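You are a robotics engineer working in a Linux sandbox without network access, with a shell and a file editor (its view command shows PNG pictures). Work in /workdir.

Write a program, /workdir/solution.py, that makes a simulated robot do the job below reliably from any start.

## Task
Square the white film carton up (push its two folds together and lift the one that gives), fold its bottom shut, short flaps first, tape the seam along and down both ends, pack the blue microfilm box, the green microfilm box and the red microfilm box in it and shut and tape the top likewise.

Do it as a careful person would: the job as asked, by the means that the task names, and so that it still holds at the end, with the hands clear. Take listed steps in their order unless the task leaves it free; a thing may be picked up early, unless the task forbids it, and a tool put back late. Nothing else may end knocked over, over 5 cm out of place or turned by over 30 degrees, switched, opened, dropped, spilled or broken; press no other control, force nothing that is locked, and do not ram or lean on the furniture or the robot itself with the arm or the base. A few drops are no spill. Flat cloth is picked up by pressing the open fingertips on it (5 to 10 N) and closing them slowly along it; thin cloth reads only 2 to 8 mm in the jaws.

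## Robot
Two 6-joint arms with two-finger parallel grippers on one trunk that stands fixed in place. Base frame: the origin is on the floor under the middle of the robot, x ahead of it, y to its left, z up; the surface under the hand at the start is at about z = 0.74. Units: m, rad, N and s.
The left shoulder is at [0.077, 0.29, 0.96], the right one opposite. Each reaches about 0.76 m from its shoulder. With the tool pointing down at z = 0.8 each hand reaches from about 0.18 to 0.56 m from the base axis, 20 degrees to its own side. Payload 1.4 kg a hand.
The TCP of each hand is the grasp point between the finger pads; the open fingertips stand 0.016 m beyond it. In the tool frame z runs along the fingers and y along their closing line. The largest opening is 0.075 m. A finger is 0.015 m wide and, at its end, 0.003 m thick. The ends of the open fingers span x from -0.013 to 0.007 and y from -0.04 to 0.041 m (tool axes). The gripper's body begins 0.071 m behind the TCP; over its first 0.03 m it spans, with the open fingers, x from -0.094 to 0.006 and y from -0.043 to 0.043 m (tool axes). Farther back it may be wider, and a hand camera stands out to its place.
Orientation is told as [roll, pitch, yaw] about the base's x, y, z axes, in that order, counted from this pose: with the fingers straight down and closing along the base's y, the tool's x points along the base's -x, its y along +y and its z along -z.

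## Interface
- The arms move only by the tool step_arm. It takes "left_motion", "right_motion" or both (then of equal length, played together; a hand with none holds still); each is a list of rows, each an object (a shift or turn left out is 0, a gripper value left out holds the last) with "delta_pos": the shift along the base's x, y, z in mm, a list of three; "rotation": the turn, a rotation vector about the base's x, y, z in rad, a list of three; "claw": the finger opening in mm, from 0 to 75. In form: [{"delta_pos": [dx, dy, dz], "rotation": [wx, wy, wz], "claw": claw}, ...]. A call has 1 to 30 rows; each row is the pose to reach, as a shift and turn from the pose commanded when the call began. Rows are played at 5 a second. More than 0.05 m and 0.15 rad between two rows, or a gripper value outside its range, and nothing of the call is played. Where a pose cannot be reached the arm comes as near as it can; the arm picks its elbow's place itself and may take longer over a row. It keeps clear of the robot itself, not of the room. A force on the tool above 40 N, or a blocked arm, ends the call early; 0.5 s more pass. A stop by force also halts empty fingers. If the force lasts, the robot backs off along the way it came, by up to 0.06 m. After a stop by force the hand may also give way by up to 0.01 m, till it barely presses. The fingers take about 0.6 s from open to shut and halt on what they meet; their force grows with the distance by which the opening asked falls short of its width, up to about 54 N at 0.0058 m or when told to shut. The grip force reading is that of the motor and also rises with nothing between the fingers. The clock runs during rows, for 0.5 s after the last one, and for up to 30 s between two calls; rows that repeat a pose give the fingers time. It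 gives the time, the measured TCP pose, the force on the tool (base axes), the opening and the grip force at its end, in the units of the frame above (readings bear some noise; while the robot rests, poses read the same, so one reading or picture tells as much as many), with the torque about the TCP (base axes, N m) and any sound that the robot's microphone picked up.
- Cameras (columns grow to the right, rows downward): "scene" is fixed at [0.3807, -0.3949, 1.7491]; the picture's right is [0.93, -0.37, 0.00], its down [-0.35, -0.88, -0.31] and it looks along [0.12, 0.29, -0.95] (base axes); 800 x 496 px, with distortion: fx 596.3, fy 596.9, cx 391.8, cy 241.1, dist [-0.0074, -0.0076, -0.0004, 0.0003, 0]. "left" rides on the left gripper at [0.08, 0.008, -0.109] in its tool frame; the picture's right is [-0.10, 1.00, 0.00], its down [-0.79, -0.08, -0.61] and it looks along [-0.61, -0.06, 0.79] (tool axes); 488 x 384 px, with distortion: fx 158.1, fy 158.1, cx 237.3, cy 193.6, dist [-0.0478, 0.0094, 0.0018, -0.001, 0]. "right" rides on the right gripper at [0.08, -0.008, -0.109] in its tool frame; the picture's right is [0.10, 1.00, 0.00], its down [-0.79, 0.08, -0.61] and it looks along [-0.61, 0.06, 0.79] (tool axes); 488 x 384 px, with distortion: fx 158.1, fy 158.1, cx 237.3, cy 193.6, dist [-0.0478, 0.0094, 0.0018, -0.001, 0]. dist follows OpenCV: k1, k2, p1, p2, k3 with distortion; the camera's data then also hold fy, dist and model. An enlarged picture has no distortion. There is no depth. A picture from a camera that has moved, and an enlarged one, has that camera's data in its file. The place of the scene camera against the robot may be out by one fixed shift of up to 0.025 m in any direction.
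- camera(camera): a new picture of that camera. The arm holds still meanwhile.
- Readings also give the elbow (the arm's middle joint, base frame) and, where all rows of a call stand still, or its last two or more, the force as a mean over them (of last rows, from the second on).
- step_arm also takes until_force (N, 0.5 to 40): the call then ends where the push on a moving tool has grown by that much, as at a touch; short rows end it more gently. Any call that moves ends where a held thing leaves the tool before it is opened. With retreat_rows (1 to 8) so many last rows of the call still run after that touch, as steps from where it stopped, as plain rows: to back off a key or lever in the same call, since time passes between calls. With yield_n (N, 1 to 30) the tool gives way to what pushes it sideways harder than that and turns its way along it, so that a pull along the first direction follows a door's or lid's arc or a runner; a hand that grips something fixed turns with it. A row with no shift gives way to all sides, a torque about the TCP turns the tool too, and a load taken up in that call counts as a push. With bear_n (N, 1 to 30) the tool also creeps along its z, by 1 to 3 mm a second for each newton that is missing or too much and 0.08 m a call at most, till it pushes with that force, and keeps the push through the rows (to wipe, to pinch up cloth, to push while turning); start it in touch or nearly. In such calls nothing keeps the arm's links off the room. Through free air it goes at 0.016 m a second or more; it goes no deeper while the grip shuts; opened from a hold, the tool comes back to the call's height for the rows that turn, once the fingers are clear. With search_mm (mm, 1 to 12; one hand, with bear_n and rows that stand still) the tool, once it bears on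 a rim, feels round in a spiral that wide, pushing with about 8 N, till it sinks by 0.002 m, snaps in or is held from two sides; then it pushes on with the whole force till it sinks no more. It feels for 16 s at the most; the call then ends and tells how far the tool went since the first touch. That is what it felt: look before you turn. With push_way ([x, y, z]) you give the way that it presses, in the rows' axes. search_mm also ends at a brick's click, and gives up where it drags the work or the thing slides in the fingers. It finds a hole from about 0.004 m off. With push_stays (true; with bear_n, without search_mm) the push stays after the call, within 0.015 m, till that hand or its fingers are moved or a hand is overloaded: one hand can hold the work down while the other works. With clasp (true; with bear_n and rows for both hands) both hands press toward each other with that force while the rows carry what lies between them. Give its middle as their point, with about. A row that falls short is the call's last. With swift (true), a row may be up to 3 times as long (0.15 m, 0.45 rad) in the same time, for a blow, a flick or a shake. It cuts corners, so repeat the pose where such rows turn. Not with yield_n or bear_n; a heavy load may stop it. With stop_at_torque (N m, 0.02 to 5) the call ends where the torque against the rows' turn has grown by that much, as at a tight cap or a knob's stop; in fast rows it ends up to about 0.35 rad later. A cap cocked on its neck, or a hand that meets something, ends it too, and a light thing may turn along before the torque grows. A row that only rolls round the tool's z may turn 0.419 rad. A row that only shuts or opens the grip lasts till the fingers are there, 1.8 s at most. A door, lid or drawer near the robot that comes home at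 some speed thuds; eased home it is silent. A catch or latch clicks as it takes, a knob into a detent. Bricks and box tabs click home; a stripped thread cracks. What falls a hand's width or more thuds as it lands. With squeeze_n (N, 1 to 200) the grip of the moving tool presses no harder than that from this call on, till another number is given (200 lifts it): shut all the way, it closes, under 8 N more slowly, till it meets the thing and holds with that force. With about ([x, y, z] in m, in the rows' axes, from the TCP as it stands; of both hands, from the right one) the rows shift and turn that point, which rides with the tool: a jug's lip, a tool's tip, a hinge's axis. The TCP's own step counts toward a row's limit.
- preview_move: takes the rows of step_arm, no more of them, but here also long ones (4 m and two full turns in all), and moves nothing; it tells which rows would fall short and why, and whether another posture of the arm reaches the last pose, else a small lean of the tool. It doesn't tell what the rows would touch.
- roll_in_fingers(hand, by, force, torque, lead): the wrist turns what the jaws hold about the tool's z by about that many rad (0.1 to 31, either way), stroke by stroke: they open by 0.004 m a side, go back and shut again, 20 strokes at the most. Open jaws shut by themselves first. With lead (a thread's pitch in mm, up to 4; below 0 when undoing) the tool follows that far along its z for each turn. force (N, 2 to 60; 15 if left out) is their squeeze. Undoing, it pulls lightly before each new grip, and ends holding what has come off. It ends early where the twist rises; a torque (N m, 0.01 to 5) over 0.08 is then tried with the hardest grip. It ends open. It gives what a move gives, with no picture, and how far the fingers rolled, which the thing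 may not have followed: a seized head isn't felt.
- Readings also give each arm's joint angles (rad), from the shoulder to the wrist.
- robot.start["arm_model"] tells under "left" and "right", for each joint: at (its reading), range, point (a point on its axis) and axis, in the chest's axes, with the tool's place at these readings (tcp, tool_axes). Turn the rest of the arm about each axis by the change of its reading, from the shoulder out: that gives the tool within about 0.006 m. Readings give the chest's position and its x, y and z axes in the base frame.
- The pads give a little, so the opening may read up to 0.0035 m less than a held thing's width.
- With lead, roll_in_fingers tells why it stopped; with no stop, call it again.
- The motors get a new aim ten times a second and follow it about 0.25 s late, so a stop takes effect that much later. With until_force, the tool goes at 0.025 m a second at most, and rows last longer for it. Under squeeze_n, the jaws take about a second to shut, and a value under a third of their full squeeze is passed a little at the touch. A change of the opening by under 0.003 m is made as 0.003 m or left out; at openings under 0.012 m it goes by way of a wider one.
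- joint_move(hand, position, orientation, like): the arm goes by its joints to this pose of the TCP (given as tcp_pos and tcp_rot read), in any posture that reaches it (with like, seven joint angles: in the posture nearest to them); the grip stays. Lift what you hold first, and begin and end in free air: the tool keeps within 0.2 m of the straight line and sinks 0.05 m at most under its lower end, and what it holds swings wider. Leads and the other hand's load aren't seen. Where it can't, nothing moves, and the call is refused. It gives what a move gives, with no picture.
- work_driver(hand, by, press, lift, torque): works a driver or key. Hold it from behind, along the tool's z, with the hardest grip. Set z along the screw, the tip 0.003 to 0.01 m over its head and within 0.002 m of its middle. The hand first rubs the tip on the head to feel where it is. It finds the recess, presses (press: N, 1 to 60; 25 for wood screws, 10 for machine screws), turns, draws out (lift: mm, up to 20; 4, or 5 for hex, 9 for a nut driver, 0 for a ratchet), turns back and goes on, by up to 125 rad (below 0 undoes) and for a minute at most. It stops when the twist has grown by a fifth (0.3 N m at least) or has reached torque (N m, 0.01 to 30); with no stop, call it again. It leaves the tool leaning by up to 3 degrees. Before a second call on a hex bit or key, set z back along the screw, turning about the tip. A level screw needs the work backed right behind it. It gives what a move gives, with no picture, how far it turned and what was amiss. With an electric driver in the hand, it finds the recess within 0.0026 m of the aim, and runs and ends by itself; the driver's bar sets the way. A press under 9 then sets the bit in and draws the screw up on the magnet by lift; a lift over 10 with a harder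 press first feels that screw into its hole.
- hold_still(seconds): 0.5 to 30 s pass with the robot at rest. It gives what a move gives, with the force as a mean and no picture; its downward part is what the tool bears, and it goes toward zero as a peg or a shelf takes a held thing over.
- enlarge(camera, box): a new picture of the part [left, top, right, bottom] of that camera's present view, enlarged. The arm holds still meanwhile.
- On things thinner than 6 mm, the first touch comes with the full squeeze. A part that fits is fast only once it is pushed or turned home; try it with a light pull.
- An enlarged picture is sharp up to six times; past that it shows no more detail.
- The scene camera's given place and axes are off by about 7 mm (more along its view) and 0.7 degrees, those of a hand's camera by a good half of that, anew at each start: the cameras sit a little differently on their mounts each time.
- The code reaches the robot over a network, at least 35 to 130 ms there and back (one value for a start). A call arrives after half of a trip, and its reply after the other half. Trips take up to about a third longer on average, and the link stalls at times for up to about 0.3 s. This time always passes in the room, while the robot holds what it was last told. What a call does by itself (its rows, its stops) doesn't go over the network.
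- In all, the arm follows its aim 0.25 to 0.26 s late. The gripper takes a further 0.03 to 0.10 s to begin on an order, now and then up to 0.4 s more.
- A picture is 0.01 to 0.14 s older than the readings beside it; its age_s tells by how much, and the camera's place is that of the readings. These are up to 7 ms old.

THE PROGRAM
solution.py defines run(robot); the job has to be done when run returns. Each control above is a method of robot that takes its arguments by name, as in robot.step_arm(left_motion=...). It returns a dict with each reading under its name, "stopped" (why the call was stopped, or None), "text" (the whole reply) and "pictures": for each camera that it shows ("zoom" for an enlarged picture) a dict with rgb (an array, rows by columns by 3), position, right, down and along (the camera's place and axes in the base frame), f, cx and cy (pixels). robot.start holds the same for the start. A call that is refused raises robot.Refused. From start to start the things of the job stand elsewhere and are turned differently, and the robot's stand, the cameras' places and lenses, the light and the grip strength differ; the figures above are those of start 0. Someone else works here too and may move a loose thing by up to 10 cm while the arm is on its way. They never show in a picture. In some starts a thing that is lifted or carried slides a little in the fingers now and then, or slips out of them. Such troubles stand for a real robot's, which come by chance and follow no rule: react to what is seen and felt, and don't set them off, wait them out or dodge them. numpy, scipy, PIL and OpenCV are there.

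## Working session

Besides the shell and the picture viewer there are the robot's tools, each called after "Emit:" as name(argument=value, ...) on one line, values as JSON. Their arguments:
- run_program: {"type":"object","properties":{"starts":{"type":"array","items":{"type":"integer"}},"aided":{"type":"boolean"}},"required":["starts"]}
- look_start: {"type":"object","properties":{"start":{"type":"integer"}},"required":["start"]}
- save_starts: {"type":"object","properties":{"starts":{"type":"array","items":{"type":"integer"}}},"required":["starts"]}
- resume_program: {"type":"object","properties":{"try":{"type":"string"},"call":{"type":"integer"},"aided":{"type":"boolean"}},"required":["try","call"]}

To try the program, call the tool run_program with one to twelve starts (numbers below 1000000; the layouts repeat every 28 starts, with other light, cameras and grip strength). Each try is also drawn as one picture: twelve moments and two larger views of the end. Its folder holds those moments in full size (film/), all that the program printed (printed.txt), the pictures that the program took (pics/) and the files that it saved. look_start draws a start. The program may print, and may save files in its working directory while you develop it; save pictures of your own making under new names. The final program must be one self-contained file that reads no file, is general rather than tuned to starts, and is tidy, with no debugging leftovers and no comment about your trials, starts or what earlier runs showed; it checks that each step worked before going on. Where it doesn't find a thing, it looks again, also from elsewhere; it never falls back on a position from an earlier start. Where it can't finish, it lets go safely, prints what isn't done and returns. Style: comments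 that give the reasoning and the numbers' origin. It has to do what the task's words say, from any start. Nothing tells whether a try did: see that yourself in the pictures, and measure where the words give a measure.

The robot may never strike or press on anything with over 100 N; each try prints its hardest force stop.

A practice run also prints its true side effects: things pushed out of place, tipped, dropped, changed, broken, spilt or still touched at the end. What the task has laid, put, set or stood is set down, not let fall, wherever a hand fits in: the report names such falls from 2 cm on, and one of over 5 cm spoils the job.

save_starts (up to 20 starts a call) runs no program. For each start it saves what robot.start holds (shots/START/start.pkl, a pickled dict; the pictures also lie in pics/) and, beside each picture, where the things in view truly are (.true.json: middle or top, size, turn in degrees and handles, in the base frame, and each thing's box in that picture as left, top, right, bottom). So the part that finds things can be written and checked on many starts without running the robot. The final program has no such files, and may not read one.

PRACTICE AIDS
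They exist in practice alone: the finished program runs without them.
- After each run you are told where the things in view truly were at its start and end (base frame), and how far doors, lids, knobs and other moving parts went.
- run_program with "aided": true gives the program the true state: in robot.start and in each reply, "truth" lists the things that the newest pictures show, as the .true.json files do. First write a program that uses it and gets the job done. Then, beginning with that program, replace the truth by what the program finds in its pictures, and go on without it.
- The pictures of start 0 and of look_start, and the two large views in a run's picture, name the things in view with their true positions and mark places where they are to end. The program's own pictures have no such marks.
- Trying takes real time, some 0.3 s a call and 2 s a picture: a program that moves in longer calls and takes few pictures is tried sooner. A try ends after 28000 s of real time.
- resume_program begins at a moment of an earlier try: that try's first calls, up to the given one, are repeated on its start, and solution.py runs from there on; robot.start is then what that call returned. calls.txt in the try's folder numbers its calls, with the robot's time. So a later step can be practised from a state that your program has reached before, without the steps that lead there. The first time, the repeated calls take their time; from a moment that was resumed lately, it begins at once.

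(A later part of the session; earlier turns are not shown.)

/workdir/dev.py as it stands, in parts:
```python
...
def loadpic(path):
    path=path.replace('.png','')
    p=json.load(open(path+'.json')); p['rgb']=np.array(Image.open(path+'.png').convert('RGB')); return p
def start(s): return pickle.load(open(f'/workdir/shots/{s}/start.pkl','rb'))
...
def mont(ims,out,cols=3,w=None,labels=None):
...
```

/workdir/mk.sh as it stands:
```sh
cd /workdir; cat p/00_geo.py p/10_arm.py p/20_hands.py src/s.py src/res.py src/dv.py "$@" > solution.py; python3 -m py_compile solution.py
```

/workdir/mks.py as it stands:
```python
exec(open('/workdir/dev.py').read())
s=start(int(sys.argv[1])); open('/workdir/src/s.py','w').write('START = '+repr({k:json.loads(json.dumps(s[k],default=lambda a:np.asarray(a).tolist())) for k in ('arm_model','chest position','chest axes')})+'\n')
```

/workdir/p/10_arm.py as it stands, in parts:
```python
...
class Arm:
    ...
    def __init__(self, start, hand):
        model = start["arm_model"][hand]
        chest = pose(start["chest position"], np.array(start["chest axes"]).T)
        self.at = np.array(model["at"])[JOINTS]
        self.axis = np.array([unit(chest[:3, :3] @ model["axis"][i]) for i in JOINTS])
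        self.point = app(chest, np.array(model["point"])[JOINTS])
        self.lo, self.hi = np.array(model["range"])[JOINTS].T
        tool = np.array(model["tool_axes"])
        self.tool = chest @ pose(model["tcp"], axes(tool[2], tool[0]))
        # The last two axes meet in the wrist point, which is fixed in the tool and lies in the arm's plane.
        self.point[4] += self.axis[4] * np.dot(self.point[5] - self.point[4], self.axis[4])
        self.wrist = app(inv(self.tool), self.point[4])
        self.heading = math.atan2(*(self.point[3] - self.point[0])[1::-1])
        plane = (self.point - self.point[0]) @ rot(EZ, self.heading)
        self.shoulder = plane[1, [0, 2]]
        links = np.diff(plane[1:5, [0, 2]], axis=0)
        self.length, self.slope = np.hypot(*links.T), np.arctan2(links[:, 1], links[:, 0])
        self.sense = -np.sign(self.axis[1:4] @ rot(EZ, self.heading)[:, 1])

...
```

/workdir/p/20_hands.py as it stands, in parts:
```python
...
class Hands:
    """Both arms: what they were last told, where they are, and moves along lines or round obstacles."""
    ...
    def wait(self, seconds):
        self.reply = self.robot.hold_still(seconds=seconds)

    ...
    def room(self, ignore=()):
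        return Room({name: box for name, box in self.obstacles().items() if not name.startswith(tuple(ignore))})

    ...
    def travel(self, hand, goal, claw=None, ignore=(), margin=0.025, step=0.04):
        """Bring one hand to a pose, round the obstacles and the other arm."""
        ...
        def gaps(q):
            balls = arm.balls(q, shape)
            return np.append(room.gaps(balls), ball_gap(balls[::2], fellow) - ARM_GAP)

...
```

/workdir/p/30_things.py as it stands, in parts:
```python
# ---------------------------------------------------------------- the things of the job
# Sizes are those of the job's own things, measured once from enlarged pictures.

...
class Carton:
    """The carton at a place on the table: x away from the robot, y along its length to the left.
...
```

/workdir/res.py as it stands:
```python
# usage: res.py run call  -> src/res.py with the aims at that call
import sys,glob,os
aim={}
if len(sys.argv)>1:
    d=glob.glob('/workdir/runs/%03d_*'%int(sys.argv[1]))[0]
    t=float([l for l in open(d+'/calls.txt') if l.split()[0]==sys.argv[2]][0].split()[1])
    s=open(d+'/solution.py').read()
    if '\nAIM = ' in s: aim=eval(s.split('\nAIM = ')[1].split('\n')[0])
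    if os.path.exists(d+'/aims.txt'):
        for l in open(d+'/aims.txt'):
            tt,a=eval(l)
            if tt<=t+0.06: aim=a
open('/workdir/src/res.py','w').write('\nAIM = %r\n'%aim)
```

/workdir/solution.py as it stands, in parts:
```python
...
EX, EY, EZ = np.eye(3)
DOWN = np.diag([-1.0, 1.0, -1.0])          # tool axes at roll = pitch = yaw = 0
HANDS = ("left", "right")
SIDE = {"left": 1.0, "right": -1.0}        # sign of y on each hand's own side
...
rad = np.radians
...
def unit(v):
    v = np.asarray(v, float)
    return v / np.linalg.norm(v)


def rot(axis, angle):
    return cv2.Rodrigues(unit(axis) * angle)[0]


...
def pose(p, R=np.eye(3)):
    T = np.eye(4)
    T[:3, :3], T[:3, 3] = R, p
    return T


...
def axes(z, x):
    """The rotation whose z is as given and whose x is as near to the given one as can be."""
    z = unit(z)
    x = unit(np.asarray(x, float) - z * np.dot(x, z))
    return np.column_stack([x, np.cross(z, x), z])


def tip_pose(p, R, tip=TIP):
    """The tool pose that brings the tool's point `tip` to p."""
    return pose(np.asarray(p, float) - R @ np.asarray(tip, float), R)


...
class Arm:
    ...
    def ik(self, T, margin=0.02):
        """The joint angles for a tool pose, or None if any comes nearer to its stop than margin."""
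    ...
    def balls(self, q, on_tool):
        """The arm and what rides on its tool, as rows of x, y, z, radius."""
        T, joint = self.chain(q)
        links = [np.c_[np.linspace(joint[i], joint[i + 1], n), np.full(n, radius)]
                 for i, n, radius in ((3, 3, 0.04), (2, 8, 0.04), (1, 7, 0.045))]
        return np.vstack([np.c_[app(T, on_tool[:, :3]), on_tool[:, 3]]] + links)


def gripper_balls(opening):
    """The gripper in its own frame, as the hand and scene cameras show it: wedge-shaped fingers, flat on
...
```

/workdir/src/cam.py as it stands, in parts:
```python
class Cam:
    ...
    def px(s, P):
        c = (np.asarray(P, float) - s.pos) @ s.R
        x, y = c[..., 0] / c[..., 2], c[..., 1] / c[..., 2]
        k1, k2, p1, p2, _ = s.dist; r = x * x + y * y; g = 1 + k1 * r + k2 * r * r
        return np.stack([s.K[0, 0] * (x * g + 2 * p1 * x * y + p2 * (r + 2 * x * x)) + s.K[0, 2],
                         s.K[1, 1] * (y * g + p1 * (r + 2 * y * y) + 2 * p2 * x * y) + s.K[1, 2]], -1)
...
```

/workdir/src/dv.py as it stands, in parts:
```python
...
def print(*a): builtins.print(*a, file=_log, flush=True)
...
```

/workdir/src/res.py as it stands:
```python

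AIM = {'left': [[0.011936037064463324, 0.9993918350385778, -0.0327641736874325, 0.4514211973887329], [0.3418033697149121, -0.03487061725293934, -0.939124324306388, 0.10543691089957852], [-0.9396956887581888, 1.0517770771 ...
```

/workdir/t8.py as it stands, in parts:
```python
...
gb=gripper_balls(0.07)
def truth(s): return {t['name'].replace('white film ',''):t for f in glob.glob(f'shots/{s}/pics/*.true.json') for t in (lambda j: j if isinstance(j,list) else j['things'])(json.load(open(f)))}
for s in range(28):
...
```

View /workdir/v/a.jpg

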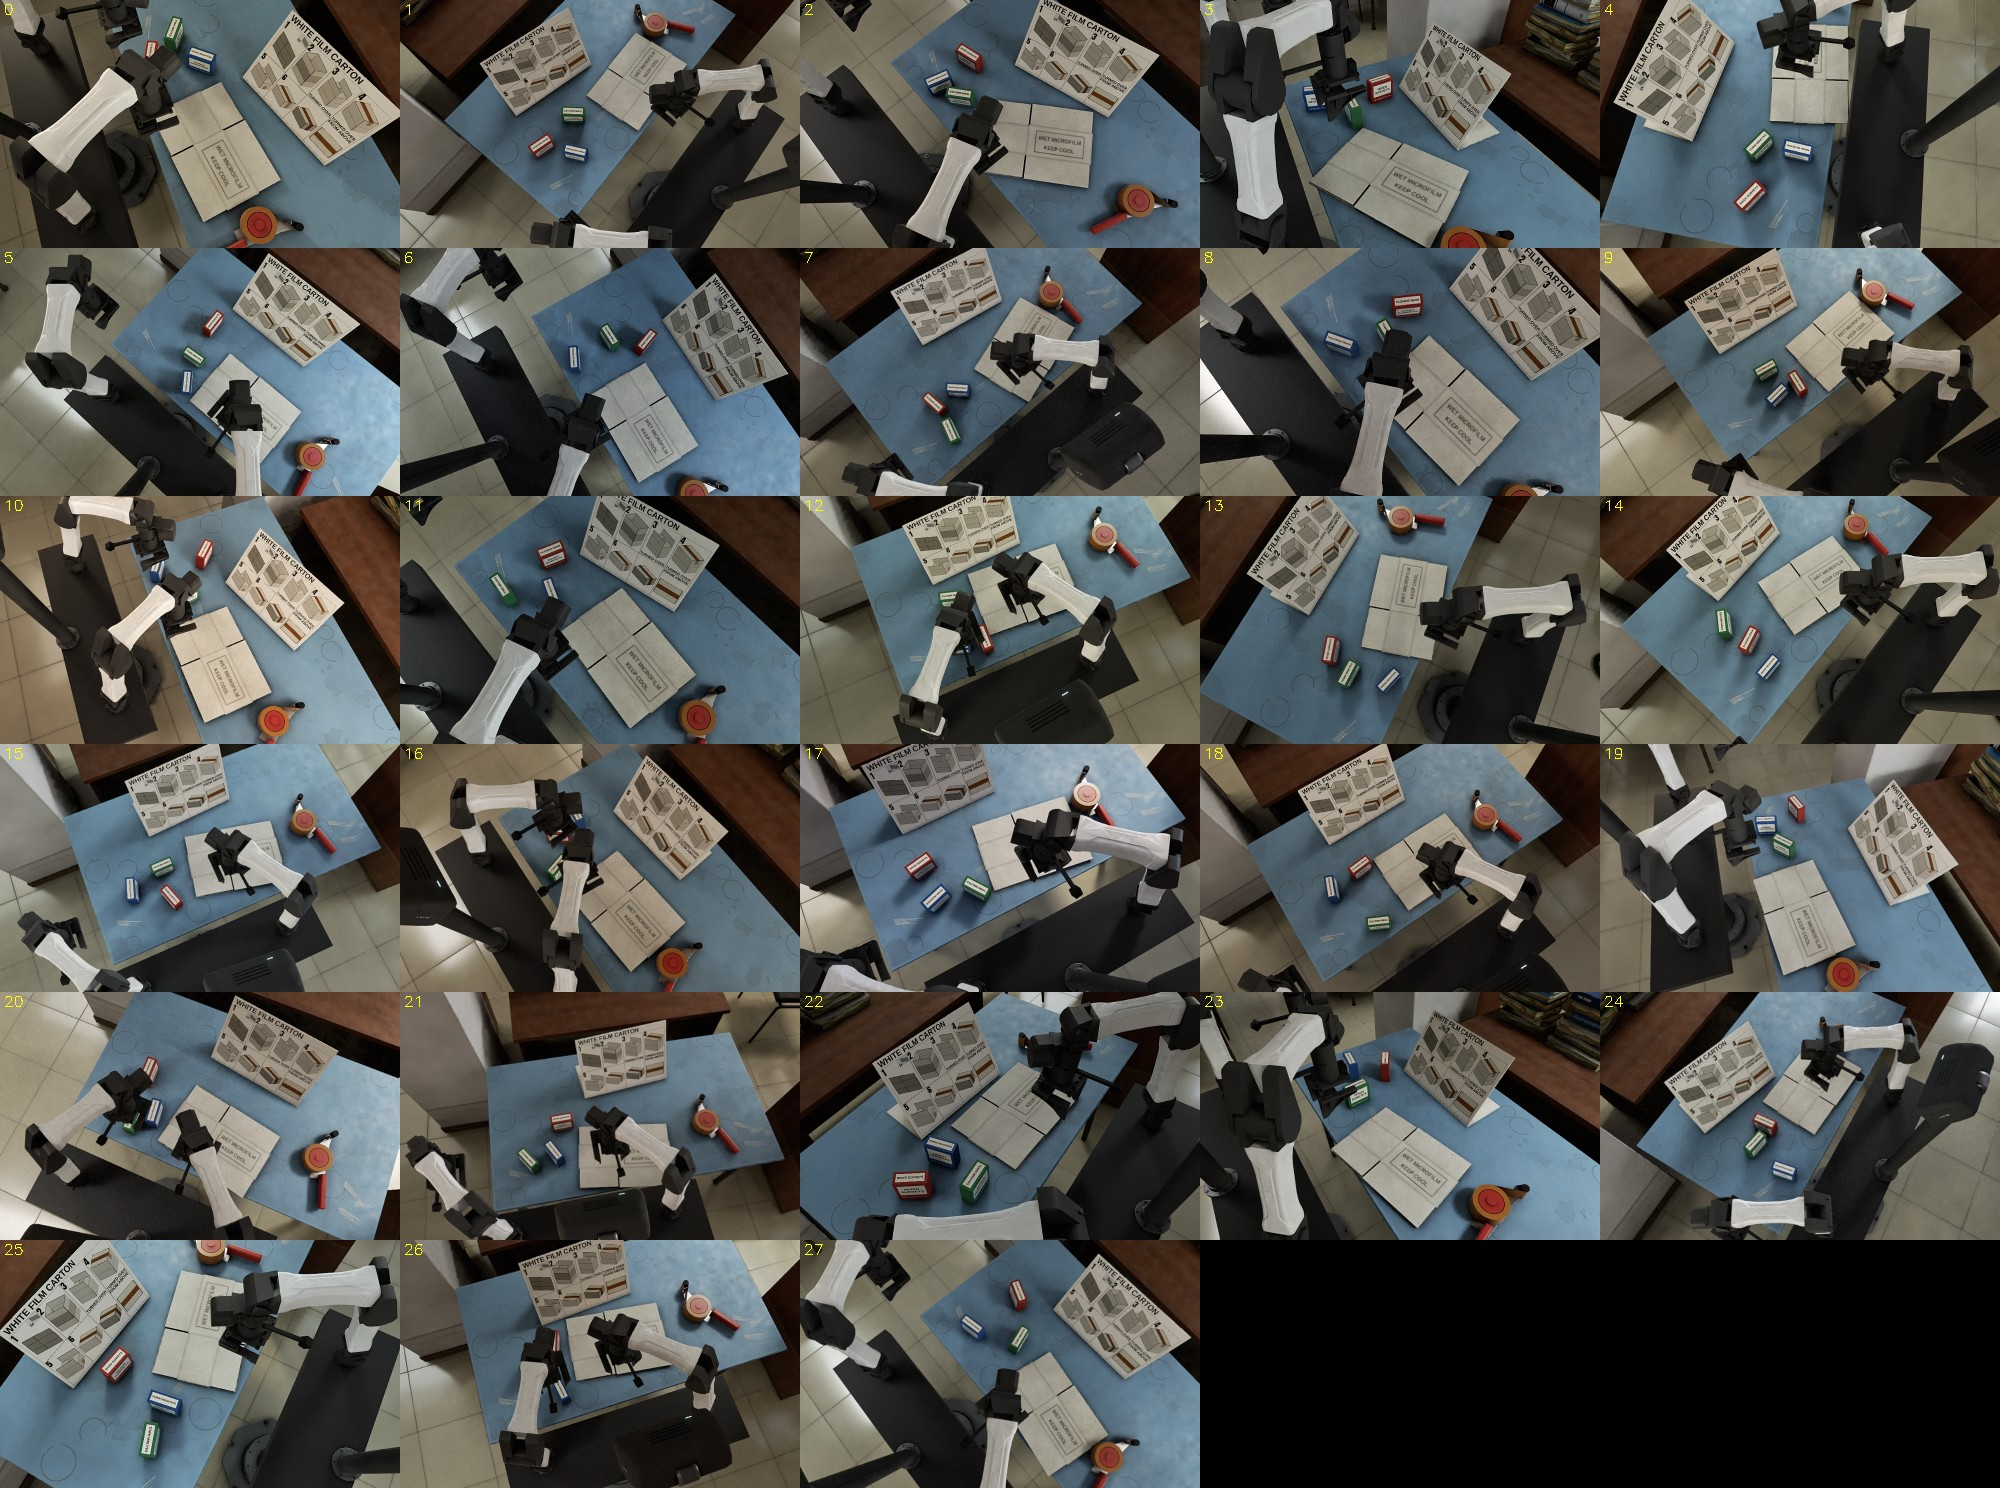

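```bash
cd /workdir; for f in e16 e17 e18; do echo "== $f"; cat $f.py; done; ls runs; for r in 038 039 040 045 049; do echo == $r; tail -25 runs/${r}_*/solution.py | cut -c1-260; done
```

```text
== e16
def gun_pose(b):
    t=b.truth['tape gun'] if 'tape gun' in b.truth else [t for n,t in b.truth.items() if 'gun' in n][0]
    return flat_pose(*t['centre'][:2],rad(t['yaw']),0.769)
def ft(b,h): print('   F',np.array(b.reply[h+'_ft_force']),np.array(b.reply[h+'_ft_torque']),'w',b.width(h),'rot lag',np.degrees(rotvec(b.at(h)[:3,:3]@b.aim[h][:3,:3].T)).round(1))
def run(robot):
    b=Dev(robot); h='right'
    b.travel('left',pose([0.25,0.4,1.0],DOWN),ignore=())
    b.travel(h,pose([0.28,-0.3,1.02],DOWN)); b.F('start'); b.world(); print([t for n,t in b.truth.items() if 'gun' in n])
    T=gun_pose(b); G=gun_grasp(-1,-0.085)
    b.travel(h,raised(T@G,0.07),0.06); ft(b,h); b.move(h,T@G,step=0.01); b.jaws(h,0); b.F('grip'); ft(b,h)
    b.move(h,raised(T@G,0.04),step=0.01,rest=3); b.F('lift'); ft(b,h)
    T2=flat_pose(0.42,-0.6,rad(50),0.769)
    b.move(h,raised(T2@G,0.04)); b.move(h,T2@G,step=0.008); b.jaws(h,0.06); b.move(h,raised(T2@G,0.09)); b.F('put'); b.world()
    T=gun_pose(b); G=gun_grasp(1,-0.05)
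    b.travel(h,raised(T@G,0.07),0.06); b.move(h,T@G,step=0.01); b.jaws(h,0); b.F('grip'); ft(b,h)
    b.move(h,raised(T@G,0.1),step=0.015,rest=3); b.F('lift'); ft(b,h)
    del b.boxes['gun']; b.load[h]=carried(GUN,G)
    b.boxes={k:v for k,v in b.boxes.items() if k[0]!='c' or k=='chest'}
    b.travel(h,gun_at(np.array([0.5,-0.33,0.82]),EY,15)@G); b.wait(1); b.F('upright'); ft(b,h)
== e17
def run(robot):
    b=Dev(robot); h='right'; G=gun_grasp(1,-0.05)
    b.aim[h]=gun_at(np.array([0.5,-0.33,0.82]),EY,15)@G
    b.travel('left',pose([0.3,0.05,0.88],axes([0.45,-0.6,-0.55],[0,0,-1])),0.075)
    def rp(): return app(b.at(h)@inv(G),ROLLER)
    def st(tag):
        b.F(tag,('scene',)); ft(b,h); print('   roller',rp()); zoom_at(b,'left',rp(),50)
    def go(x,y,z,phi,tilt=0,step=0.005):
        T=gun_at(np.array([x,y,z]),EY,phi)@G; T[:3,:3]=rot(EY,rad(tilt))@T[:3,:3]
        b.line(right=T,step=step,turn=0.04,rest=3)
    go(0.5,-0.36,0.81,25,0,0.02)
    go(0.5,-0.36,0.74,25,4); go(0.5,-0.36,0.715,25,10); b.wait(2); st('press')
    go(0.5,-0.32,0.715,25,10); st('moved')
    go(0.5,-0.30,0.73,45,6); st('45')
    go(0.5,-0.26,0.73,45,6); st('moved')
    go(0.5,-0.24,0.83,20); st('up')
    go(0.5,-0.55,0.83,0,0,0.02); go(0.5,-0.55,0.72,0,5); st('table'); go(0.5,-0.5,0.72,0,5); st('moved'); go(0.5,-0.48,0.83,0)
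    go(0.5,-0.1,0.9,0,0,0.03)
    zoom_at(b,'scene',[0.5,-0.4,0.755],130)
== e18
def run(robot):
    b=Dev(robot); b.F('start'); b.world(); W=work_frame(b)
    FG=lambda th,bk=0,side=1: W@flap_grip(side,th,bk,80)
    b.travel('left',FG(0,0.07),0.03,margin=0.02)
    b.travel('right',W@presser(0.075),0,margin=0.015)
    b.move('right',W@presser(-0.004),step=0.01,rest=2); W=work_frame(b)
    b.line(left=FG(0),step=0.01); b.jaws('left',0)
    b.line(left=[FG(t) for t in np.linspace(0,55,12)[1:]],turn=0.09)
    b.move('right',W@presser(0.075),step=0.02); b.world()
    b.travel('right',pose([0.3,-0.45,1.0],DOWN),0.06,margin=0.015)
    W=flat_pose(0.44,-0.16,0,W[2,3]); b.line(left=FG(55),step=0.01)
    b.line(left=[FG(t) for t in (60,65,70,75,80)],turn=0.09); b.F('F 80'); b.wait(8)
    b.line(left=[FG(t) for t in (75,70,65,60,55)],turn=0.09)
    b.jaws('left',0.02); b.line(left=FG(52,0.06),step=0.015); b.F('F free'); b.world(); W=work_frame(b)
    b.travel('left',FG(0,0.06,-1),0.03,margin=0.015); b.line(left=FG(0,0,-1),step=0.01); b.jaws('left',0)
    b.line(left=[FG(t,0,-1) for t in np.linspace(0,80,17)[1:]],turn=0.09); b.F('N 80'); b.wait(8)
    b.line(left=[FG(t,0,-1) for t in (75,70,65,60,55)],turn=0.09)
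    b.jaws('left',0.02); b.line(left=FG(52,0.06,-1),step=0.015); b.F('N free'); b.world(); W=work_frame(b)
    b.travel('left',W@holder(0.07),0.065,margin=0.015); b.F('above')
    b.move('left',W@holder(-0.012),step=0.008); b.F('shut')
003_start2
004_start2
005_start5
006_start6
007_start6
008_start6
009_start6
010_start6
011_start6
012_start6
013_start6
014_start6
015_start6
016_start6
017_start6
018_start6
019_start6
020_start6
021_start6
022_start1
022_start27
023_start27
024_start27
025_start27
026_start27
027_start27
028_start27
029_start27
030_start27
031_start27
032_start27
033_start27
034_start27
035_start27
036_start27
037_start27
038_start27
039_start27
040_start27
041_start27
042_start27
043_start27
044_start27
045_start27
046_start27
047_start27
048_start27
049_start27
== 038
    z=-d*np.cos(g)-s*EY*np.sin(g)
    return backed(pose(side*EX*0.085+n*0.00175+d*r+EY*y*s,axes(z,flip*(d*np.sin(g)-s*EY*np.cos(g)))),back)
def holder(h,y=0.09,lean=45,x=0.0,s=1,sg=1,pitch=0):
    g=rad(lean); return tip_pose([x,y,h],rot(EY,-rad(pitch))@axes([0,-s*np.sin(g),-np.cos(g)],[0,sg*s,0]))
def run(robot):
    b=Dev(robot); b.F('start'); b.world(); W=work_frame(b); W[2,3]=0.942
    W0=flat_pose(0.349+0.0868,-0.157-0.0015,rad(1),0.942); b.aim['left']=W0@flap_grip(-1,80,0,80)
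    RH=lambda h,x,p: W@holder(h,y=-0.05,lean=40,s=-1,sg=-1,x=x,pitch=p)
    b.travel('right',RH(0.08,0.025,15),0.07,margin=0.015)
    b.move('right',RH(0.045,0.015,4),step=0.008); b.F('hook')
    b.move('right',RH(0.015,0.0,0),step=0.008); b.F('down')
    b.jaws('left',0.015); b.line(left=backed(b.aim['left'],0.06),step=0.015); b.move('right',RH(-0.012,0,0),step=0.008); b.F('shut'); b.world(); W=work_frame(b)
    b.travel('left',W@holder(0.03),0.06,margin=0.015); b.move('left',W@holder(-0.016),step=0.008); b.move('right',RH(0.04,0,3)); b.F('swapped'); b.world()
    h='right'
    def gun_pose(): t=b.truth['red tape gun']; return flat_pose(*t['centre'][:2],rad(t['yaw']),0.769)
    T=flat_pose(0.475,-0.505,rad(15),0.769); G=gun_grasp(-1,-0.085)
    b.travel(h,raised(T@G,0.07),0.06); b.move(h,T@G,step=0.01); b.jaws(h,0)
    b.move(h,raised(T@G,0.04),step=0.01)
    T2=flat_pose(0.42,-0.6,rad(50),0.769)
    b.move(h,raised(T2@G,0.04)); b.move(h,T2@G,step=0.008); b.jaws(h,0.06); b.move(h,raised(T2@G,0.09)); b.F('put'); b.world()
    T=gun_pose(); G=gun_grasp(1,-0.05)
    b.travel(h,raised(T@G,0.07),0.06); b.move(h,T@G,step=0.01); b.jaws(h,0)
    b.move(h,raised(T@G,0.1),step=0.015,rest=3)
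    del b.boxes['gun']; b.load[h]=carried(GUN,G); W=work_frame(b); print(W)
    b.travel(h,W@gun_at(np.array([0,-0.18,-0.03]),EY,-15)@G); b.F('upright'); ft(b,h)
== 039
    th=rad(th); g=rad(tilt); d=EZ*np.cos(th)-EX*np.sin(th); n=EX*np.cos(th)+EZ*np.sin(th)
    return backed(pose(EX*0.085+n*0.00175+d*r+EY*y*s,axes(-d*np.cos(g)-s*EY*np.sin(g),flip*d)),back)
def near_push(th,y=0.0,lean=30,r=0.07,w=0.07,dz=0,s=-1):
    th=rad(th); g=rad(lean); d=EZ*np.cos(th)+EX*np.sin(th); n=-EX*np.cos(th)+EZ*np.sin(th)
    R=axes([0,-s*np.sin(g),-np.cos(g)],[0,s,0])
    return tip_pose(-EX*0.085+n*0.0035+d*r+EY*y+EX*w/2+EZ*dz,R)
def flap_grip(side,th,back=0,tilt=55,r=0.05,y=0.1,flip=-1,s=1):
    """side +1 far, -1 near; s = end from which the hand comes"""
    th=rad(th); g=rad(tilt); d=EZ*np.cos(th)-side*EX*np.sin(th); n=side*EX*np.cos(th)+EZ*np.sin(th)
    z=-d*np.cos(g)-s*EY*np.sin(g)
    return backed(pose(side*EX*0.085+n*0.00175+d*r+EY*y*s,axes(z,flip*(d*np.sin(g)-s*EY*np.cos(g)))),back)
def holder(h,y=0.09,lean=45,x=0.0,s=1,sg=1,pitch=0):
    g=rad(lean); return tip_pose([x,y,h],rot(EY,-rad(pitch))@axes([0,-s*np.sin(g),-np.cos(g)],[0,sg*s,0]))
def run(robot):
    b=Dev(robot); b.F('start'); b.world(); W=work_frame(b); W[2,3]=0.942
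    W0=flat_pose(0.349+0.0868,-0.157-0.0015,rad(1),0.942); b.aim['left']=W0@flap_grip(-1,80,0,80)
    RH=lambda h,x,p: W@holder(h,y=-0.04,lean=30,s=-1,sg=-1,x=x,pitch=p)
    b.travel('right',RH(0.08,0.025,15),0.07,margin=0.015)
    b.move('right',RH(0.045,0.015,6),step=0.008); b.F('hook')
    b.move('right',RH(0.02,0.0,2),0.05,step=0.008); b.F('down')
    b.move('right',RH(0.008,0.0,0),0.035,step=0.008,rest=2); b.F('down2'); zoom_at(b,'right',app(b.at('right'),TIP),90)
    b.jaws('left',0.025); b.F('opened'); zoom_at(b,'left',app(b.at('left'),TIP),90)
    for i in range(3): b.line(left=backed(b.aim['left'],0.02),step=0.01); b.F('out')
    for h in (0,-0.01,-0.02): b.move('right',RH(h,0,0),step=0.005); b.F('shut %.3f'%h)
    zoom_at(b,'right',app(b.at('right'),TIP),90)
== 040
def flap_grip(side,th,back=0,tilt=55,r=0.05,y=0.1,flip=-1,s=1):
    """side +1 far, -1 near; s = end from which the hand comes"""
    th=rad(th); g=rad(tilt); d=EZ*np.cos(th)-side*EX*np.sin(th); n=side*EX*np.cos(th)+EZ*np.sin(th)
    z=-d*np.cos(g)-s*EY*np.sin(g)
    return backed(pose(side*EX*0.085+n*0.00175+d*r+EY*y*s,axes(z,flip*(d*np.sin(g)-s*EY*np.cos(g)))),back)
def holder(h,y=0.09,lean=45,x=0.0,s=1,sg=1,pitch=0):
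    g=rad(lean); return tip_pose([x,y,h],rot(EY,-rad(pitch))@axes([0,-s*np.sin(g),-np.cos(g)],[0,sg*s,0]))
def run(robot):
    b=Dev(robot); b.F('start'); b.world(); W=work_frame(b); jl(b,'right')
    LH=lambda h,y=0.085,x=0: W@holder(h,y=y,lean=40,x=x)
    b.travel('left',LH(0.025),0.035,margin=0.015); jl(b,'left')
    for h,y in ((0,0.085),(-0.01,0.09),(-0.024,0.098)): b.move('left',LH(h,y),step=0.006,rest=2); b.F('L %.3f'%h); jl(b,'left')
    b.move('right',[raised(b.at('right'),0.0),raised(b.at('right'),0.03)],step=0.01); b.F('swapped'); b.world(); jl(b,'left'); zoom_at(b,'left',app(b.at('left'),TIP),90)
    h='right'
    def gun_pose(): t=b.truth['red tape gun']; return flat_pose(*t['centre'][:2],rad(t['yaw']),0.769)
    T=flat_pose(0.475,-0.505,rad(15),0.769); G=gun_grasp(-1,-0.085)
    b.travel(h,raised(T@G,0.07),0.06); b.move(h,T@G,step=0.01); b.jaws(h,0)
    b.move(h,raised(T@G,0.04),step=0.01,rest=2); jl(b,h)
    T2=flat_pose(0.42,-0.6,rad(50),0.769)
    b.move(h,raised(T2@G,0.04)); b.move(h,T2@G,step=0.008); b.jaws(h,0.06); b.move(h,raised(T2@G,0.09)); b.F('put'); b.world()
    T=gun_pose(); G=gun_grasp(1,-0.05)
    b.travel(h,raised(T@G,0.07),0.06); b.move(h,T@G,step=0.01); b.jaws(h,0)
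    b.move(h,raised(T@G,0.1),step=0.015,rest=3); jl(b,h)
    del b.boxes['gun']; b.load[h]=carried(GUN,G); W=work_frame(b); print(W)
    b.travel(h,W@gun_at(np.array([0,-0.18,-0.03]),EY,-15)@G); b.F('upright'); ft(b,h); jl(b,h)
== 045
    def st(tag,cams=('scene',)):
        snd=[l for l in b.reply['text'].split('\n') if 'heard' in l]
        b.look(); T=b.truth; p=app(inv(W)@b.at(h)@Gi,ROLLER)
        print(tag,'roller',(p*1e3).round(),'F',b.reply[h+'_ft_force'],'C',T['carton']['centre'],T['carton']['yaw'],[(n.split()[1][:2]+n.split()[2][0],t['now']) for n,t in T.items() if 'flap' in n and 1.5<abs(t['now']) and abs(t['now']-90)>1],snd)
    def go(*a,step=0.005,rest=1,**k): return b.line(**{h:aim(*a,**k)},step=step,turn=0.05,rest=rest)
    return aim,st,go
def run(robot):
    b=Dev(robot); h='right'; G=gun_grasp(1,-0.05); W=work_frame(b); aim,st,go=taper(b,h,G,W); b.world(); b.load[h]=carried(GUN,G)
    LH=lambda z: W@tip_pose([-0.045,0.06,z],holder(0,lean=30,pitch=15)[:3,:3]@rot(EZ,rad(-45)))
    b.travel('left',pose([0.3,0.42,1.0],DOWN),0.0)
    go(0.11,0.016,45,(0,4)); go(0.112,0.016,80,(0,3)); st('end')
    b.travel('left',LH(0.03),margin=0.02); st('left there')
    b.move('left',LH(0.0035),step=0.008); b.move('left',loaded(b.arm['left'],LH(0.0035),[(TIP,10*EZ)]),step=0.005,rest=2); jl(b,'left'); b.look()
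    go(0.126,0.016,85,(0,1)); st('corner')
    go(0.136,0.003,90,(1,0)); st('corner')
    go(0.136,-0.008,95,(5,0)); st('corner')
    go(0.136,-0.03,95,(5,0)); st('down')
    go(0.136,-0.055,95,(5,0)); st('down')
    go(0.136,-0.055,80,(4,0)); st('tilt')
    go(0.14,-0.055,68,(4,0)); st('tilt')
    go(0.17,-0.055,70); st('off')
    b.move('left',[b.at('left'),LH(0.03)]); b.travel('left',pose([0.3,0.42,1.0],DOWN),0.07)
    go(0.2,0.0,40,step=0.03); go(0.2,0.1,15,step=0.03); go(-0.2,0.1,0,step=0.03); st('off')
    zoom_at(b,'scene',app(W,[0,0.0,-0.01]),100)
    b.world(); b.travel('left',W@holder(0.03,y=0.24,lean=70),0.07); zoom_at(b,'left',app(W,[0,0.12,-0.02]),90)
== 049
    return backed(pose(side*EX*0.085+n*0.00175+d*r+EY*y*s,axes(z,flip*(d*np.sin(g)-s*EY*np.cos(g)))),back)
def holder(h,y=0.09,lean=45,x=0.0,s=1,sg=1,pitch=0):
    g=rad(lean); return tip_pose([x,y,h],rot(EY,-rad(pitch))@axes([0,-s*np.sin(g),-np.cos(g)],[0,sg*s,0]))
def clasp(s,p,g=55,half=0.1235,cam=1,back=0):
    """hand on side s (+1 left) with both fingertips on the end wall; p pitch (0 forward, 90 down)"""
    p,g=rad(p),rad(g); z=np.array([np.cos(g)*np.cos(p),-s*np.sin(g),-np.cos(g)*np.sin(p)])
    return tip_pose(s*EY*(half+back),axes(z,-cam*s*EY),(0.007 if cam>0 else -0.006,0,0.016))
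def roll(b,F,P,edge,hang,x_end,y_end=None,p0=30,g=66,cam=(1,1),N=7):
    """F: frame on the table under the carton's middle; P: pivot (x,z) in it; edge: x of the far edge; x_end: where that edge ends"""
    def H(K,back,N=0,L=0): return [loaded(b.arm[h],K@clasp(SIDE[h],p0,g,cam=c,back=back),[(TIP,K[:3,1]*SIDE[h]*N-EZ*L)]) for h,c in zip(HANDS,cam)]
    K=F@pose([P[0],0,P[1]])
    for h,T in zip(HANDS,H(K,0.025)): b.travel(h,T,0.0,margin=0.015)
    b.go(*H(K,0.0),step=0.012); b.go(*H(K,0,N),step=0.005,rest=2); b.F('clasped',('scene',))
    v=np.array([P[0]-edge,0,P[1]]); R=np.linalg.norm(v)
    E=pose([x_end,F[1,3] if y_end is None else y_end,0.74]); arc=[E@pose(rot(EY,rad(t))@v) for t in np.linspace(hang,90,5)]
    up=F@pose([P[0]+0.04,0,R+0.012]); over=pose([arc[0][0,3]-0.01,arc[0][1,3],0.74+R+0.012])
    def go(Ks,**k): L=[H(k_,0,N,0.6) for k_ in Ks]; b.go([l[0] for l in L],[l[1] for l in L],**k)
    go([up],step=0.008); b.F('lifted',('scene',)); go([over],step=0.015,rest=2); b.F('over',('scene',)); b.wait(0.5);  b.F('over',('scene',))
    go(arc,step=0.008,rest=1); b.F('down',('scene',))
    b.go(*H(arc[-1],0.004),step=0.006); b.go(*H(arc[-1],0.025),step=0.015); b.F('set',('scene',)); print(b.tube()[:3,3]); b.world()
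def run(robot):
    b=Dev(robot); W=work_frame(b); b.world()
    roll(b,moved(W,-EZ*0.202),(-0.055,0.152),0.0885,68,0.34)
    C=b.tube(); F=flat_pose(C[0,3],C[1,3],yaw_of(C)+np.pi/2,0.74)
    roll(b,F,(-0.038,0.098),0.0615,68,0.36)
```

```bash
cd /workdir; cat > t9.py <<'E'
exec(open('dev.py').read())
s=start(0); print(s.keys()); print(s['text'][:600])
for r in ('049',):
    d=glob.glob('runs/%s_*'%r)[0]; print(os.listdir(d)); print(open(d+'/calls.txt').read()[-600:]); print(open(d+'/printed.txt').read()[-600:])
    print(sorted(os.listdir(d+'/pics'))[:20])
for s in range(28):
    T={t['name'].replace('white film ',''):t for f in glob.glob(f'shots/{s}/pics/*.true.json') for t in json.load(open(f))['things']}
    print(s, np.round(start(s)['pictures']['scene']['position'],2), [ (n[:6],T[n]['centre'][:2],T[n].get('yaw')) for n in ('carton','red tape gun') if n in T], [T[n] for n in T if 'leaf' in n] if s<6 else '', start(s)['left_tcp_pos'],start(s)['right_tcp_pos'])
E
python3 t9.py
```

```text
dict_keys(['stopped', 'text', 'time_s', 'left_tcp_pos', 'left_tcp_rot', 'left_ft_force', 'left_ft_torque', 'left_width', 'left_finger_force', 'left_joint angles', 'left_elbow', 'right_tcp_pos', 'right_tcp_rot', 'right_ft_force', 'right_ft_torque', 'right_width', 'right_finger_force', 'right_joint angles', 'right_elbow', 'chest position', 'chest axes', 'pictures', 'arm_model'])
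time_s: 0.0
left_tcp_pos: [0.303, 0.1419, 1.0115]
left_tcp_rot: [0.0, -0.004, -0.002]
left_ft_force: [-0.4, 1.0, -0.3]
left_ft_torque: [0.01, -0.01, 0.01]
left_width: 0.0749
left_finger_force: 0.0
left_joint angles: [0.504, 0.218, 0.0, 1.456, 1.464, 1.573, 0.503]
left_elbow: [0.127, 0.2631, 1.2179]
right_tcp_pos: [0.3048, -0.1374, 1.0117]
right_tcp_rot: [0.005, -0.002, 0.003]
right_ft_force: [-1.5, -0.4, -0.8]
right_ft_torque: [-0.01, 0.01, 0.0]
right_width: 0.0749
right_finger_force: 0.0
right_joint angles: [0.511, 0.232, 0.0, 1.44, 1.468, 1.567, 0.51]
right_elbow: [0.1299, -0.2599, 1.2171]
c
['log.txt', 'film', 'calls.txt', 'solution.py', 'aims.txt', 'printed.txt', 'pics', 'film.png']
s step_arm
287 395.3 s step_arm
288 395.3 s camera
289 398.1 s step_arm
290 398.1 s camera
291 399.5 s step_arm
292 399.5 s camera
293 400.6 s hold_still
294 400.6 s camera
295 404.8 s step_arm
296 404.9 s camera
297 405.8 s step_arm
298 406.8 s step_arm
299 406.8 s camera
300 409.9 s step_arm
301 411.3 s step_arm
302 412.4 s step_arm
303 413.8 s step_arm
304 413.8 s camera
305 416.2 s step_arm
306 416.2 s camera
307 418.4 s step_arm
308 418.5 s camera
309 419.5 s hold_still
310 419.6 s camera
311 422.7 s step_arm
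312 422.8 s camera
313 423.8 s step_arm
314 424.7 s step_arm
315 424.8 s camera


['330_scene.json', '330_scene.png', '336_scene.json', '336_scene.png', '338_scene.json', '338_scene.png', '340_scene.json', '340_scene.png', '342_scene.json', '342_scene.png', '344_scene.json', '344_scene.png', '347_scene.json', '347_scene.png', '352_scene.json', '352_scene.png', '354_scene.json', '354_scene.png', '356_scene.json', '356_scene.png']
0 [ 0.38 -0.39  1.75] [] [] [0.303, 0.1419, 1.0115] [0.3048, -0.1374, 1.0117]
1 [0.26 0.4  2.15] [('carton', [0.516, -0.161], -87.0)] [] [0.2557, 0.4644, 1.0106] [0.2581, -0.0908, 1.0119]
2 [ 0.28 -0.28  1.83] [('carton', [0.469, -0.175], -50.0)] [] [0.2683, 0.4496, 1.011] [0.2886, -0.1672, 1.0129]
3 [ 0.15 -0.68  1.48] [('carton', [0.366, -0.088], -58.0)] [] [0.234, 0.4897, 1.0114] [0.2642, -0.0684, 1.0129]
4 [0.26 0.29 1.81] [('carton', [0.31, -0.166], -82.0)] [] [0.2687, 0.4498, 1.0106] [0.3039, -0.1396, 1.0115]
5 [0.26 0.03 1.84] [] [] [0.2414, 0.4835, 1.0112] [0.2607, -0.0828, 1.0115]
6 [ 0.33 -0.07  1.85] [('carton', [0.49, -0.115], -90.0)]  [0.2558, 0.4636, 1.0121] [0.2533, -0.1036, 1.0113]
7 [0.1  0.18 2.18] [('carton', [0.368, -0.149], -72.0)]  [0.2502, 0.4741, 1.0114] [0.2598, -0.0861, 1.0126]
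8 [ 0.25 -0.19  1.85] [('carton', [0.41, -0.139], -84.0)]  [0.2666, 0.4509, 1.0111] [0.2548, -0.0985, 1.0129]
9 [0.2  0.27 2.17] [('carton', [0.512, -0.106], -86.0)]  [0.254, 0.4699, 1.0105] [0.2621, -0.0794, 1.0115]
10 [ 0.27 -0.55  2.05] [('carton', [0.466, -0.175], -88.0)]  [0.3082, 0.1295, 1.0128] [0.3038, -0.14, 1.0126]
11 [ 0.31 -0.35  1.84] []  [0.2741, 0.4406, 1.0107] [0.28, -0.1816, 1.0128]
12 [0.06 0.06 2.1 ] []  [0.2565, 0.0935, 1.0129] [0.3043, -0.1385, 1.0127]
13 [0.36 0.08 1.87] [('carton', [0.473, -0.176], -75.0)]  [0.2776, 0.4355, 1.0098] [0.2878, -0.1683, 1.0119]
14 [0.28 0.24 1.84] [('carton', [0.541, -0.085], -106.0)]  [0.238, 0.4864, 1.0112] [0.2557, -0.0959, 1.0117]
15 [0.06 0.08 2.2 ] []  [0.2702, 0.4476, 1.0121] [0.2937, -0.1604, 1.0124]
16 [ 0.13 -0.33  2.07] []  [0.2909, 0.1645, 1.0117] [0.2703, -0.0301, 1.012]
17 [0.15 0.22 1.81] []  [0.2174, 0.5082, 1.0133] [0.2698, -0.0404, 1.0129]
18 [0.15 0.15 2.17] [('carton', [0.49, -0.165], -90.0)]  [0.2704, 0.446, 1.0095] [0.2892, -0.1667, 1.0116]
19 [ 0.34 -0.57  1.68] [('carton', [0.44, -0.182], -84.0)]  [0.2676, 0.45, 1.0101] [0.254, -0.1003, 1.0116]
20 [ 0.15 -0.15  2.08] []  [0.2849, 0.1757, 1.0118] [0.2634, -0.072, 1.0116]
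21 [-0.11  0.04  2.19] [('carton', [0.355, -0.107], -98.0)]  [0.2531, 0.4672, 1.0091] [0.2559, -0.0955, 1.0118]
22 [0.07 0.51 1.68] [('carton', [0.479, -0.096], -93.0)]  [0.2455, 0.481, 1.011] [0.2582, -0.0902, 1.0117]
23 [ 0.17 -0.56  1.53] [('carton', [0.436, -0.066], -77.0)]  [0.3046, 0.2522, 1.0125] [0.2711, -0.0303, 1.0128]
24 [0.13 0.46 2.13] [('carton', [0.408, -0.156], -94.0)]  [0.264, 0.454, 1.0093] [0.2918, -0.1606, 1.0118]
25 [0.33 0.23 1.83] [('carton', [0.483, -0.153], -76.0)]  [0.2673, 0.449, 1.0103] [0.3071, -0.1308, 1.0129]
26 [0.   0.11 2.11] []  [0.2767, 0.1875, 1.0127] [0.2686, -0.0499, 1.013]
27 [ 0.29 -0.1   1.85] [('carton', [0.47, -0.134], -98.0)]  [0.2524, 0.4729, 1.0111] [0.2587, -0.0895, 1.0116]
```

```bash
cd /workdir; grep -h -o '{"name": "[^"]*\(leaf\|gun\)[^}]*}' shots/*/pics/*.true.json | sort | uniq | cut -c1-260 | head -12; cat > t9.py <<'E'
exec(open('dev.py').read())
ims=[]
for s in (0,6,17,22,25,10):
    p=loadpic(f'shots/{s}/pics/000_scene.png'); c=Cam(p)
    T={t['name']:t for t in json.load(open(f'shots/{s}/pics/000_scene.true.json'))['things']}
    u,v=c.px(T['blue microfilm box']['centre']).astype(int)
    ims.append(cv2.copyMakeBorder(p['rgb'],60,60,60,60,0)[v:v+120,u:u+120])
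mont(ims,'a.jpg',3,400)
E
python3 t9.py
```

```text
(no output)
```

View /workdir/v/a.jpg

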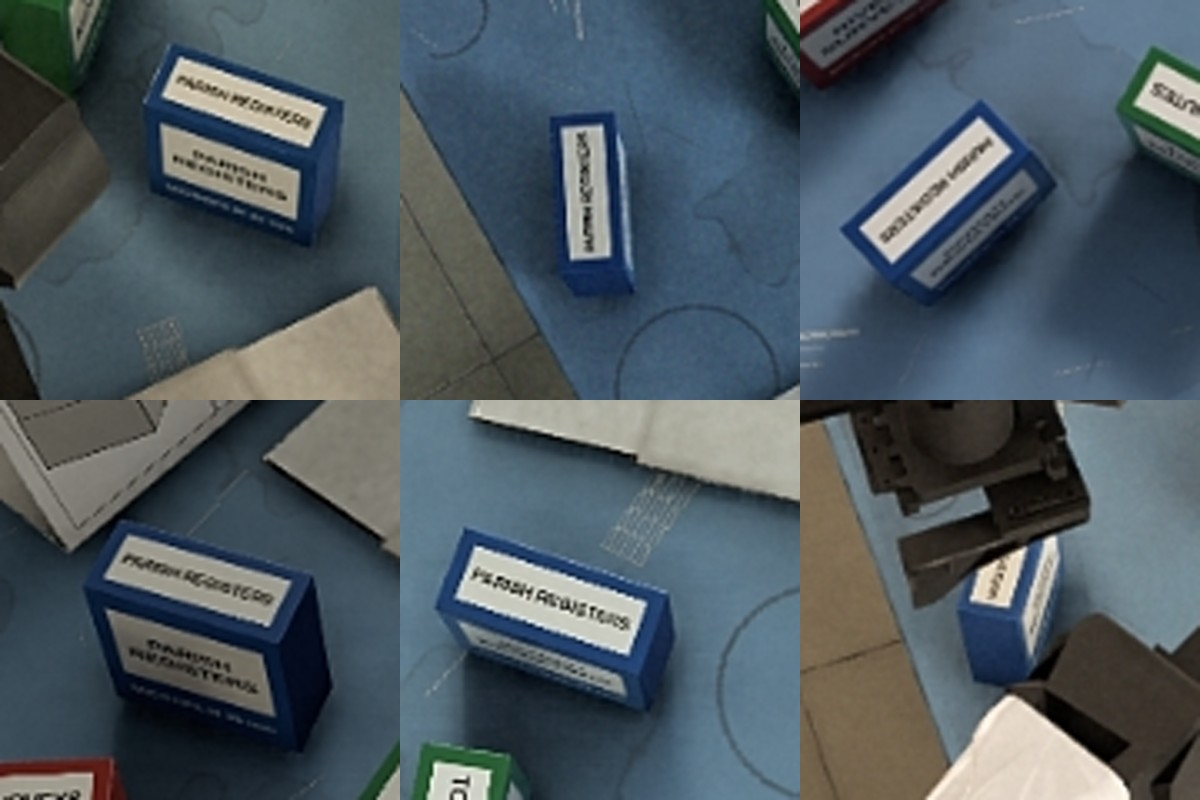

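```bash
cd /workdir; df -h . | tail -1; mkdir -p old d; mv e[0-9]*.py t[0-9].py mk.sh mks.py res.py old/ 2>/dev/null
sed -i '/#D$/d' p/20_hands.py
cat > d/spy.py <<'E'


# ================================================================ development harness (not part of the final file)
import builtins, pickle, base64, zlib, traceback, time as _time
np.set_printoptions(precision=3, suppress=True, linewidth=220)
_log = open('log.txt', 'w')
def log(*a): builtins.print(*a, file=_log, flush=True)
class Spy:
    def __init__(s, robot):
        s.r = robot; s.Refused = robot.Refused; s.start = robot.start; s.truth = {}; s.tag = ''; s.f = open('calls.pkl', 'wb'); s.job = None; s.t = robot.start['time_s']
        s.note('start', {}, robot.start)
    def note(s, name, kw, r):
        s.t = r.get('time_s', s.t)
        for t in r.get('truth', []): s.truth[t['name'].replace('white film ', '')] = t
        q = {k: v for k, v in r.items() if k not in ('pictures', 'text')}
        q['pictures'] = {c: {k: v for k, v in p.items() if k != 'rgb'} for c, p in r.get('pictures', {}).items()}
        b = s.job.snapshot() if s.job is not None and name in ('camera', 'enlarge') else None
        pickle.dump(dict(name=name, kw={k: v for k, v in kw.items() if 'motion' not in k}, reply=q, tag=s.tag, belief=b), s.f); s.f.flush()
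        for l in r.get('text', '').split('\n'):
            if 'heard' in l: log('      %.1f' % s.t, l[:100])
        if r.get('stopped'): log('      %.1f STOP' % s.t, r['stopped'][:150])
    def __getattr__(s, name):
        def f(**kw):
            r = getattr(s.r, name)(**kw); s.note(name, kw, r); return r
        return f
def snapshot(job):
    def plain(v): return ('Carton', vars(v).copy()) if isinstance(v, Carton) else v
    return pickle.dumps({k: plain(v) for k, v in vars(job).items() if k not in ('robot', 'arm', 'reply') and not k.startswith('_')})
def restore(job, blob):
    for k, v in pickle.loads(blob).items(): setattr(job, k, Carton(**v[1]) if isinstance(v, tuple) and len(v) == 2 and isinstance(v[0], str) and v[0] == 'Carton' else v)
Hands.snapshot = snapshot
E
cat > mk.py <<'E'
# usage: mk.py [final] [files...]   dev build unless 'final'; RES="run step" resumes
import sys,glob,os,pickle,base64,zlib,py_compile
a=sys.argv[1:]; os.chdir('/workdir')
src=''.join(open(f).read() for f in sorted(glob.glob('p/*.py')))
if a[:1]==['final']:
    src=''.join(l for l in src.splitlines(True) if not l.rstrip().endswith('#D'))
else:
    src+=open('d/spy.py').read()
    res=None
    if os.environ.get('RES'):
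        r,k=os.environ['RES'].split(); d=glob.glob('runs/%s*'%r)[0]
        f=open(d+'/steps.pkl','rb'); S=[]
        try:
            while 1: S.append(pickle.load(f))
        except EOFError: pass
        s=[s for s in S if s['step']==int(k)][0]
        calls=[l.split() for l in open(d+'/calls.txt')]
        n=max(int(c[0]) for c in calls if c[0].isdigit() and float(c[1])<=s['t']+0.051 and c[3] in('step_arm','hold_still'))
        print('resume',os.path.basename(d),'call',n,s['name'],s['t']); res=base64.b64encode(zlib.compress(pickle.dumps(s)))
    src+='\nRESUME = %r\nOPT = %s\n'%(res,os.environ.get('OPT','{}'))
    src+=''.join(open(f).read() for f in a or ['d/run.py'])
open('solution.py','w').write(src); py_compile.compile('solution.py',doraise=True)
E
cat > d/c1.py <<'E'
AWAY = {h: pose([0.14, SIDE[h] * 0.52, 1.02], rot(EZ, SIDE[h] * rad(70)) @ DOWN) for h in HANDS}
def sight_gap(eye, point, balls):
    way = unit(eye - point); d = balls[:, :3] - point
    return (np.linalg.norm(d - np.outer(np.maximum(d @ way, 0), way), axis=1) - balls[:, 3]).min()
class C(Hands):
    def obstacles(self):
        return {'table': (pose([0.7, 0, 0.74]), [0.54, 1, 0.105]), 'chest': (pose([0.0, 0, 0.7]), [0.11, 0.2, 0.2]), 'leaf': (pose([0.85, 0, 0.8]), [0.25, 0.6, 0.25])}
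def run(robot):
    robot = Spy(robot); b = C(robot); eye = np.array(robot.start['pictures']['scene']['position'])
    for h in HANDS: b.travel(h, AWAY[h], 0.0)
    robot.tag = 'empty'; robot.camera(camera='scene')
    shape = gripper_balls(0); body = shape[shape[:, 2] < -0.05]
    for h, P in (('left', (0.42, 0.2, 0.88)), ('left', (0.44, -0.05, 0.88)), ('right', (0.44, -0.12, 0.88)), ('right', (0.42, -0.36, 0.88))):
        best = []
        for az in range(-90, 91, 20):
            for el in (25, 45):
                z = rot(EZ, rad(az)) @ rot(EY, rad(el)) @ EX
                T = tip_pose(P, axes(z, -EZ if 0 else EZ))
                for T in (T, T @ pose([0, 0, 0], rot(EZ, np.pi / 2)), T @ pose([0, 0, 0], rot(EZ, -np.pi / 2))):
                    q = b.arm[h].ik(T, 0.1)
                    if q is not None and b.room().gaps(b.arm[h].balls(q, shape)).min() > 0.01:
                        best.append((sight_gap(eye, np.array(P), b.arm[h].balls(q, body)), az, el, T))
        s = max(best, key=lambda t: t[0]); log(h, P, s[:3], len(best))
        b.travel(h, s[3]); b.wait(0.5); robot.tag = 'tip ' + h; robot.camera(camera='scene')
        if P[1] in (-0.05,): b.travel(h, AWAY[h])
    for y in (-0.5,):
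        for x in (0.3,):
            T = pose([0.36, y, 0.98], rot(EZ, rad(-25)) @ rot(EY, -rad(55)) @ DOWN)
            T = pose([0.42, y, 0.96], rot(EZ, rad(-20)) @ rot(EY, -rad(15)) @ axes(-EZ, EY))
            b.travel('right', T, 0.07); b.wait(0.5); robot.tag = 'survey'; robot.camera(camera='right')
    for t in robot.truth.values():
        if 'gun' in t['name'] or 'leaf' in t['name']: log(t)
E
python3 mk.py d/c1.py; cat lg.sh
```

```text
/dev/vda        252G  2.1G   80G   3% /
d=$(ls -dt /workdir/runs/* | head -1); cat $(find $d -name log.txt)
```

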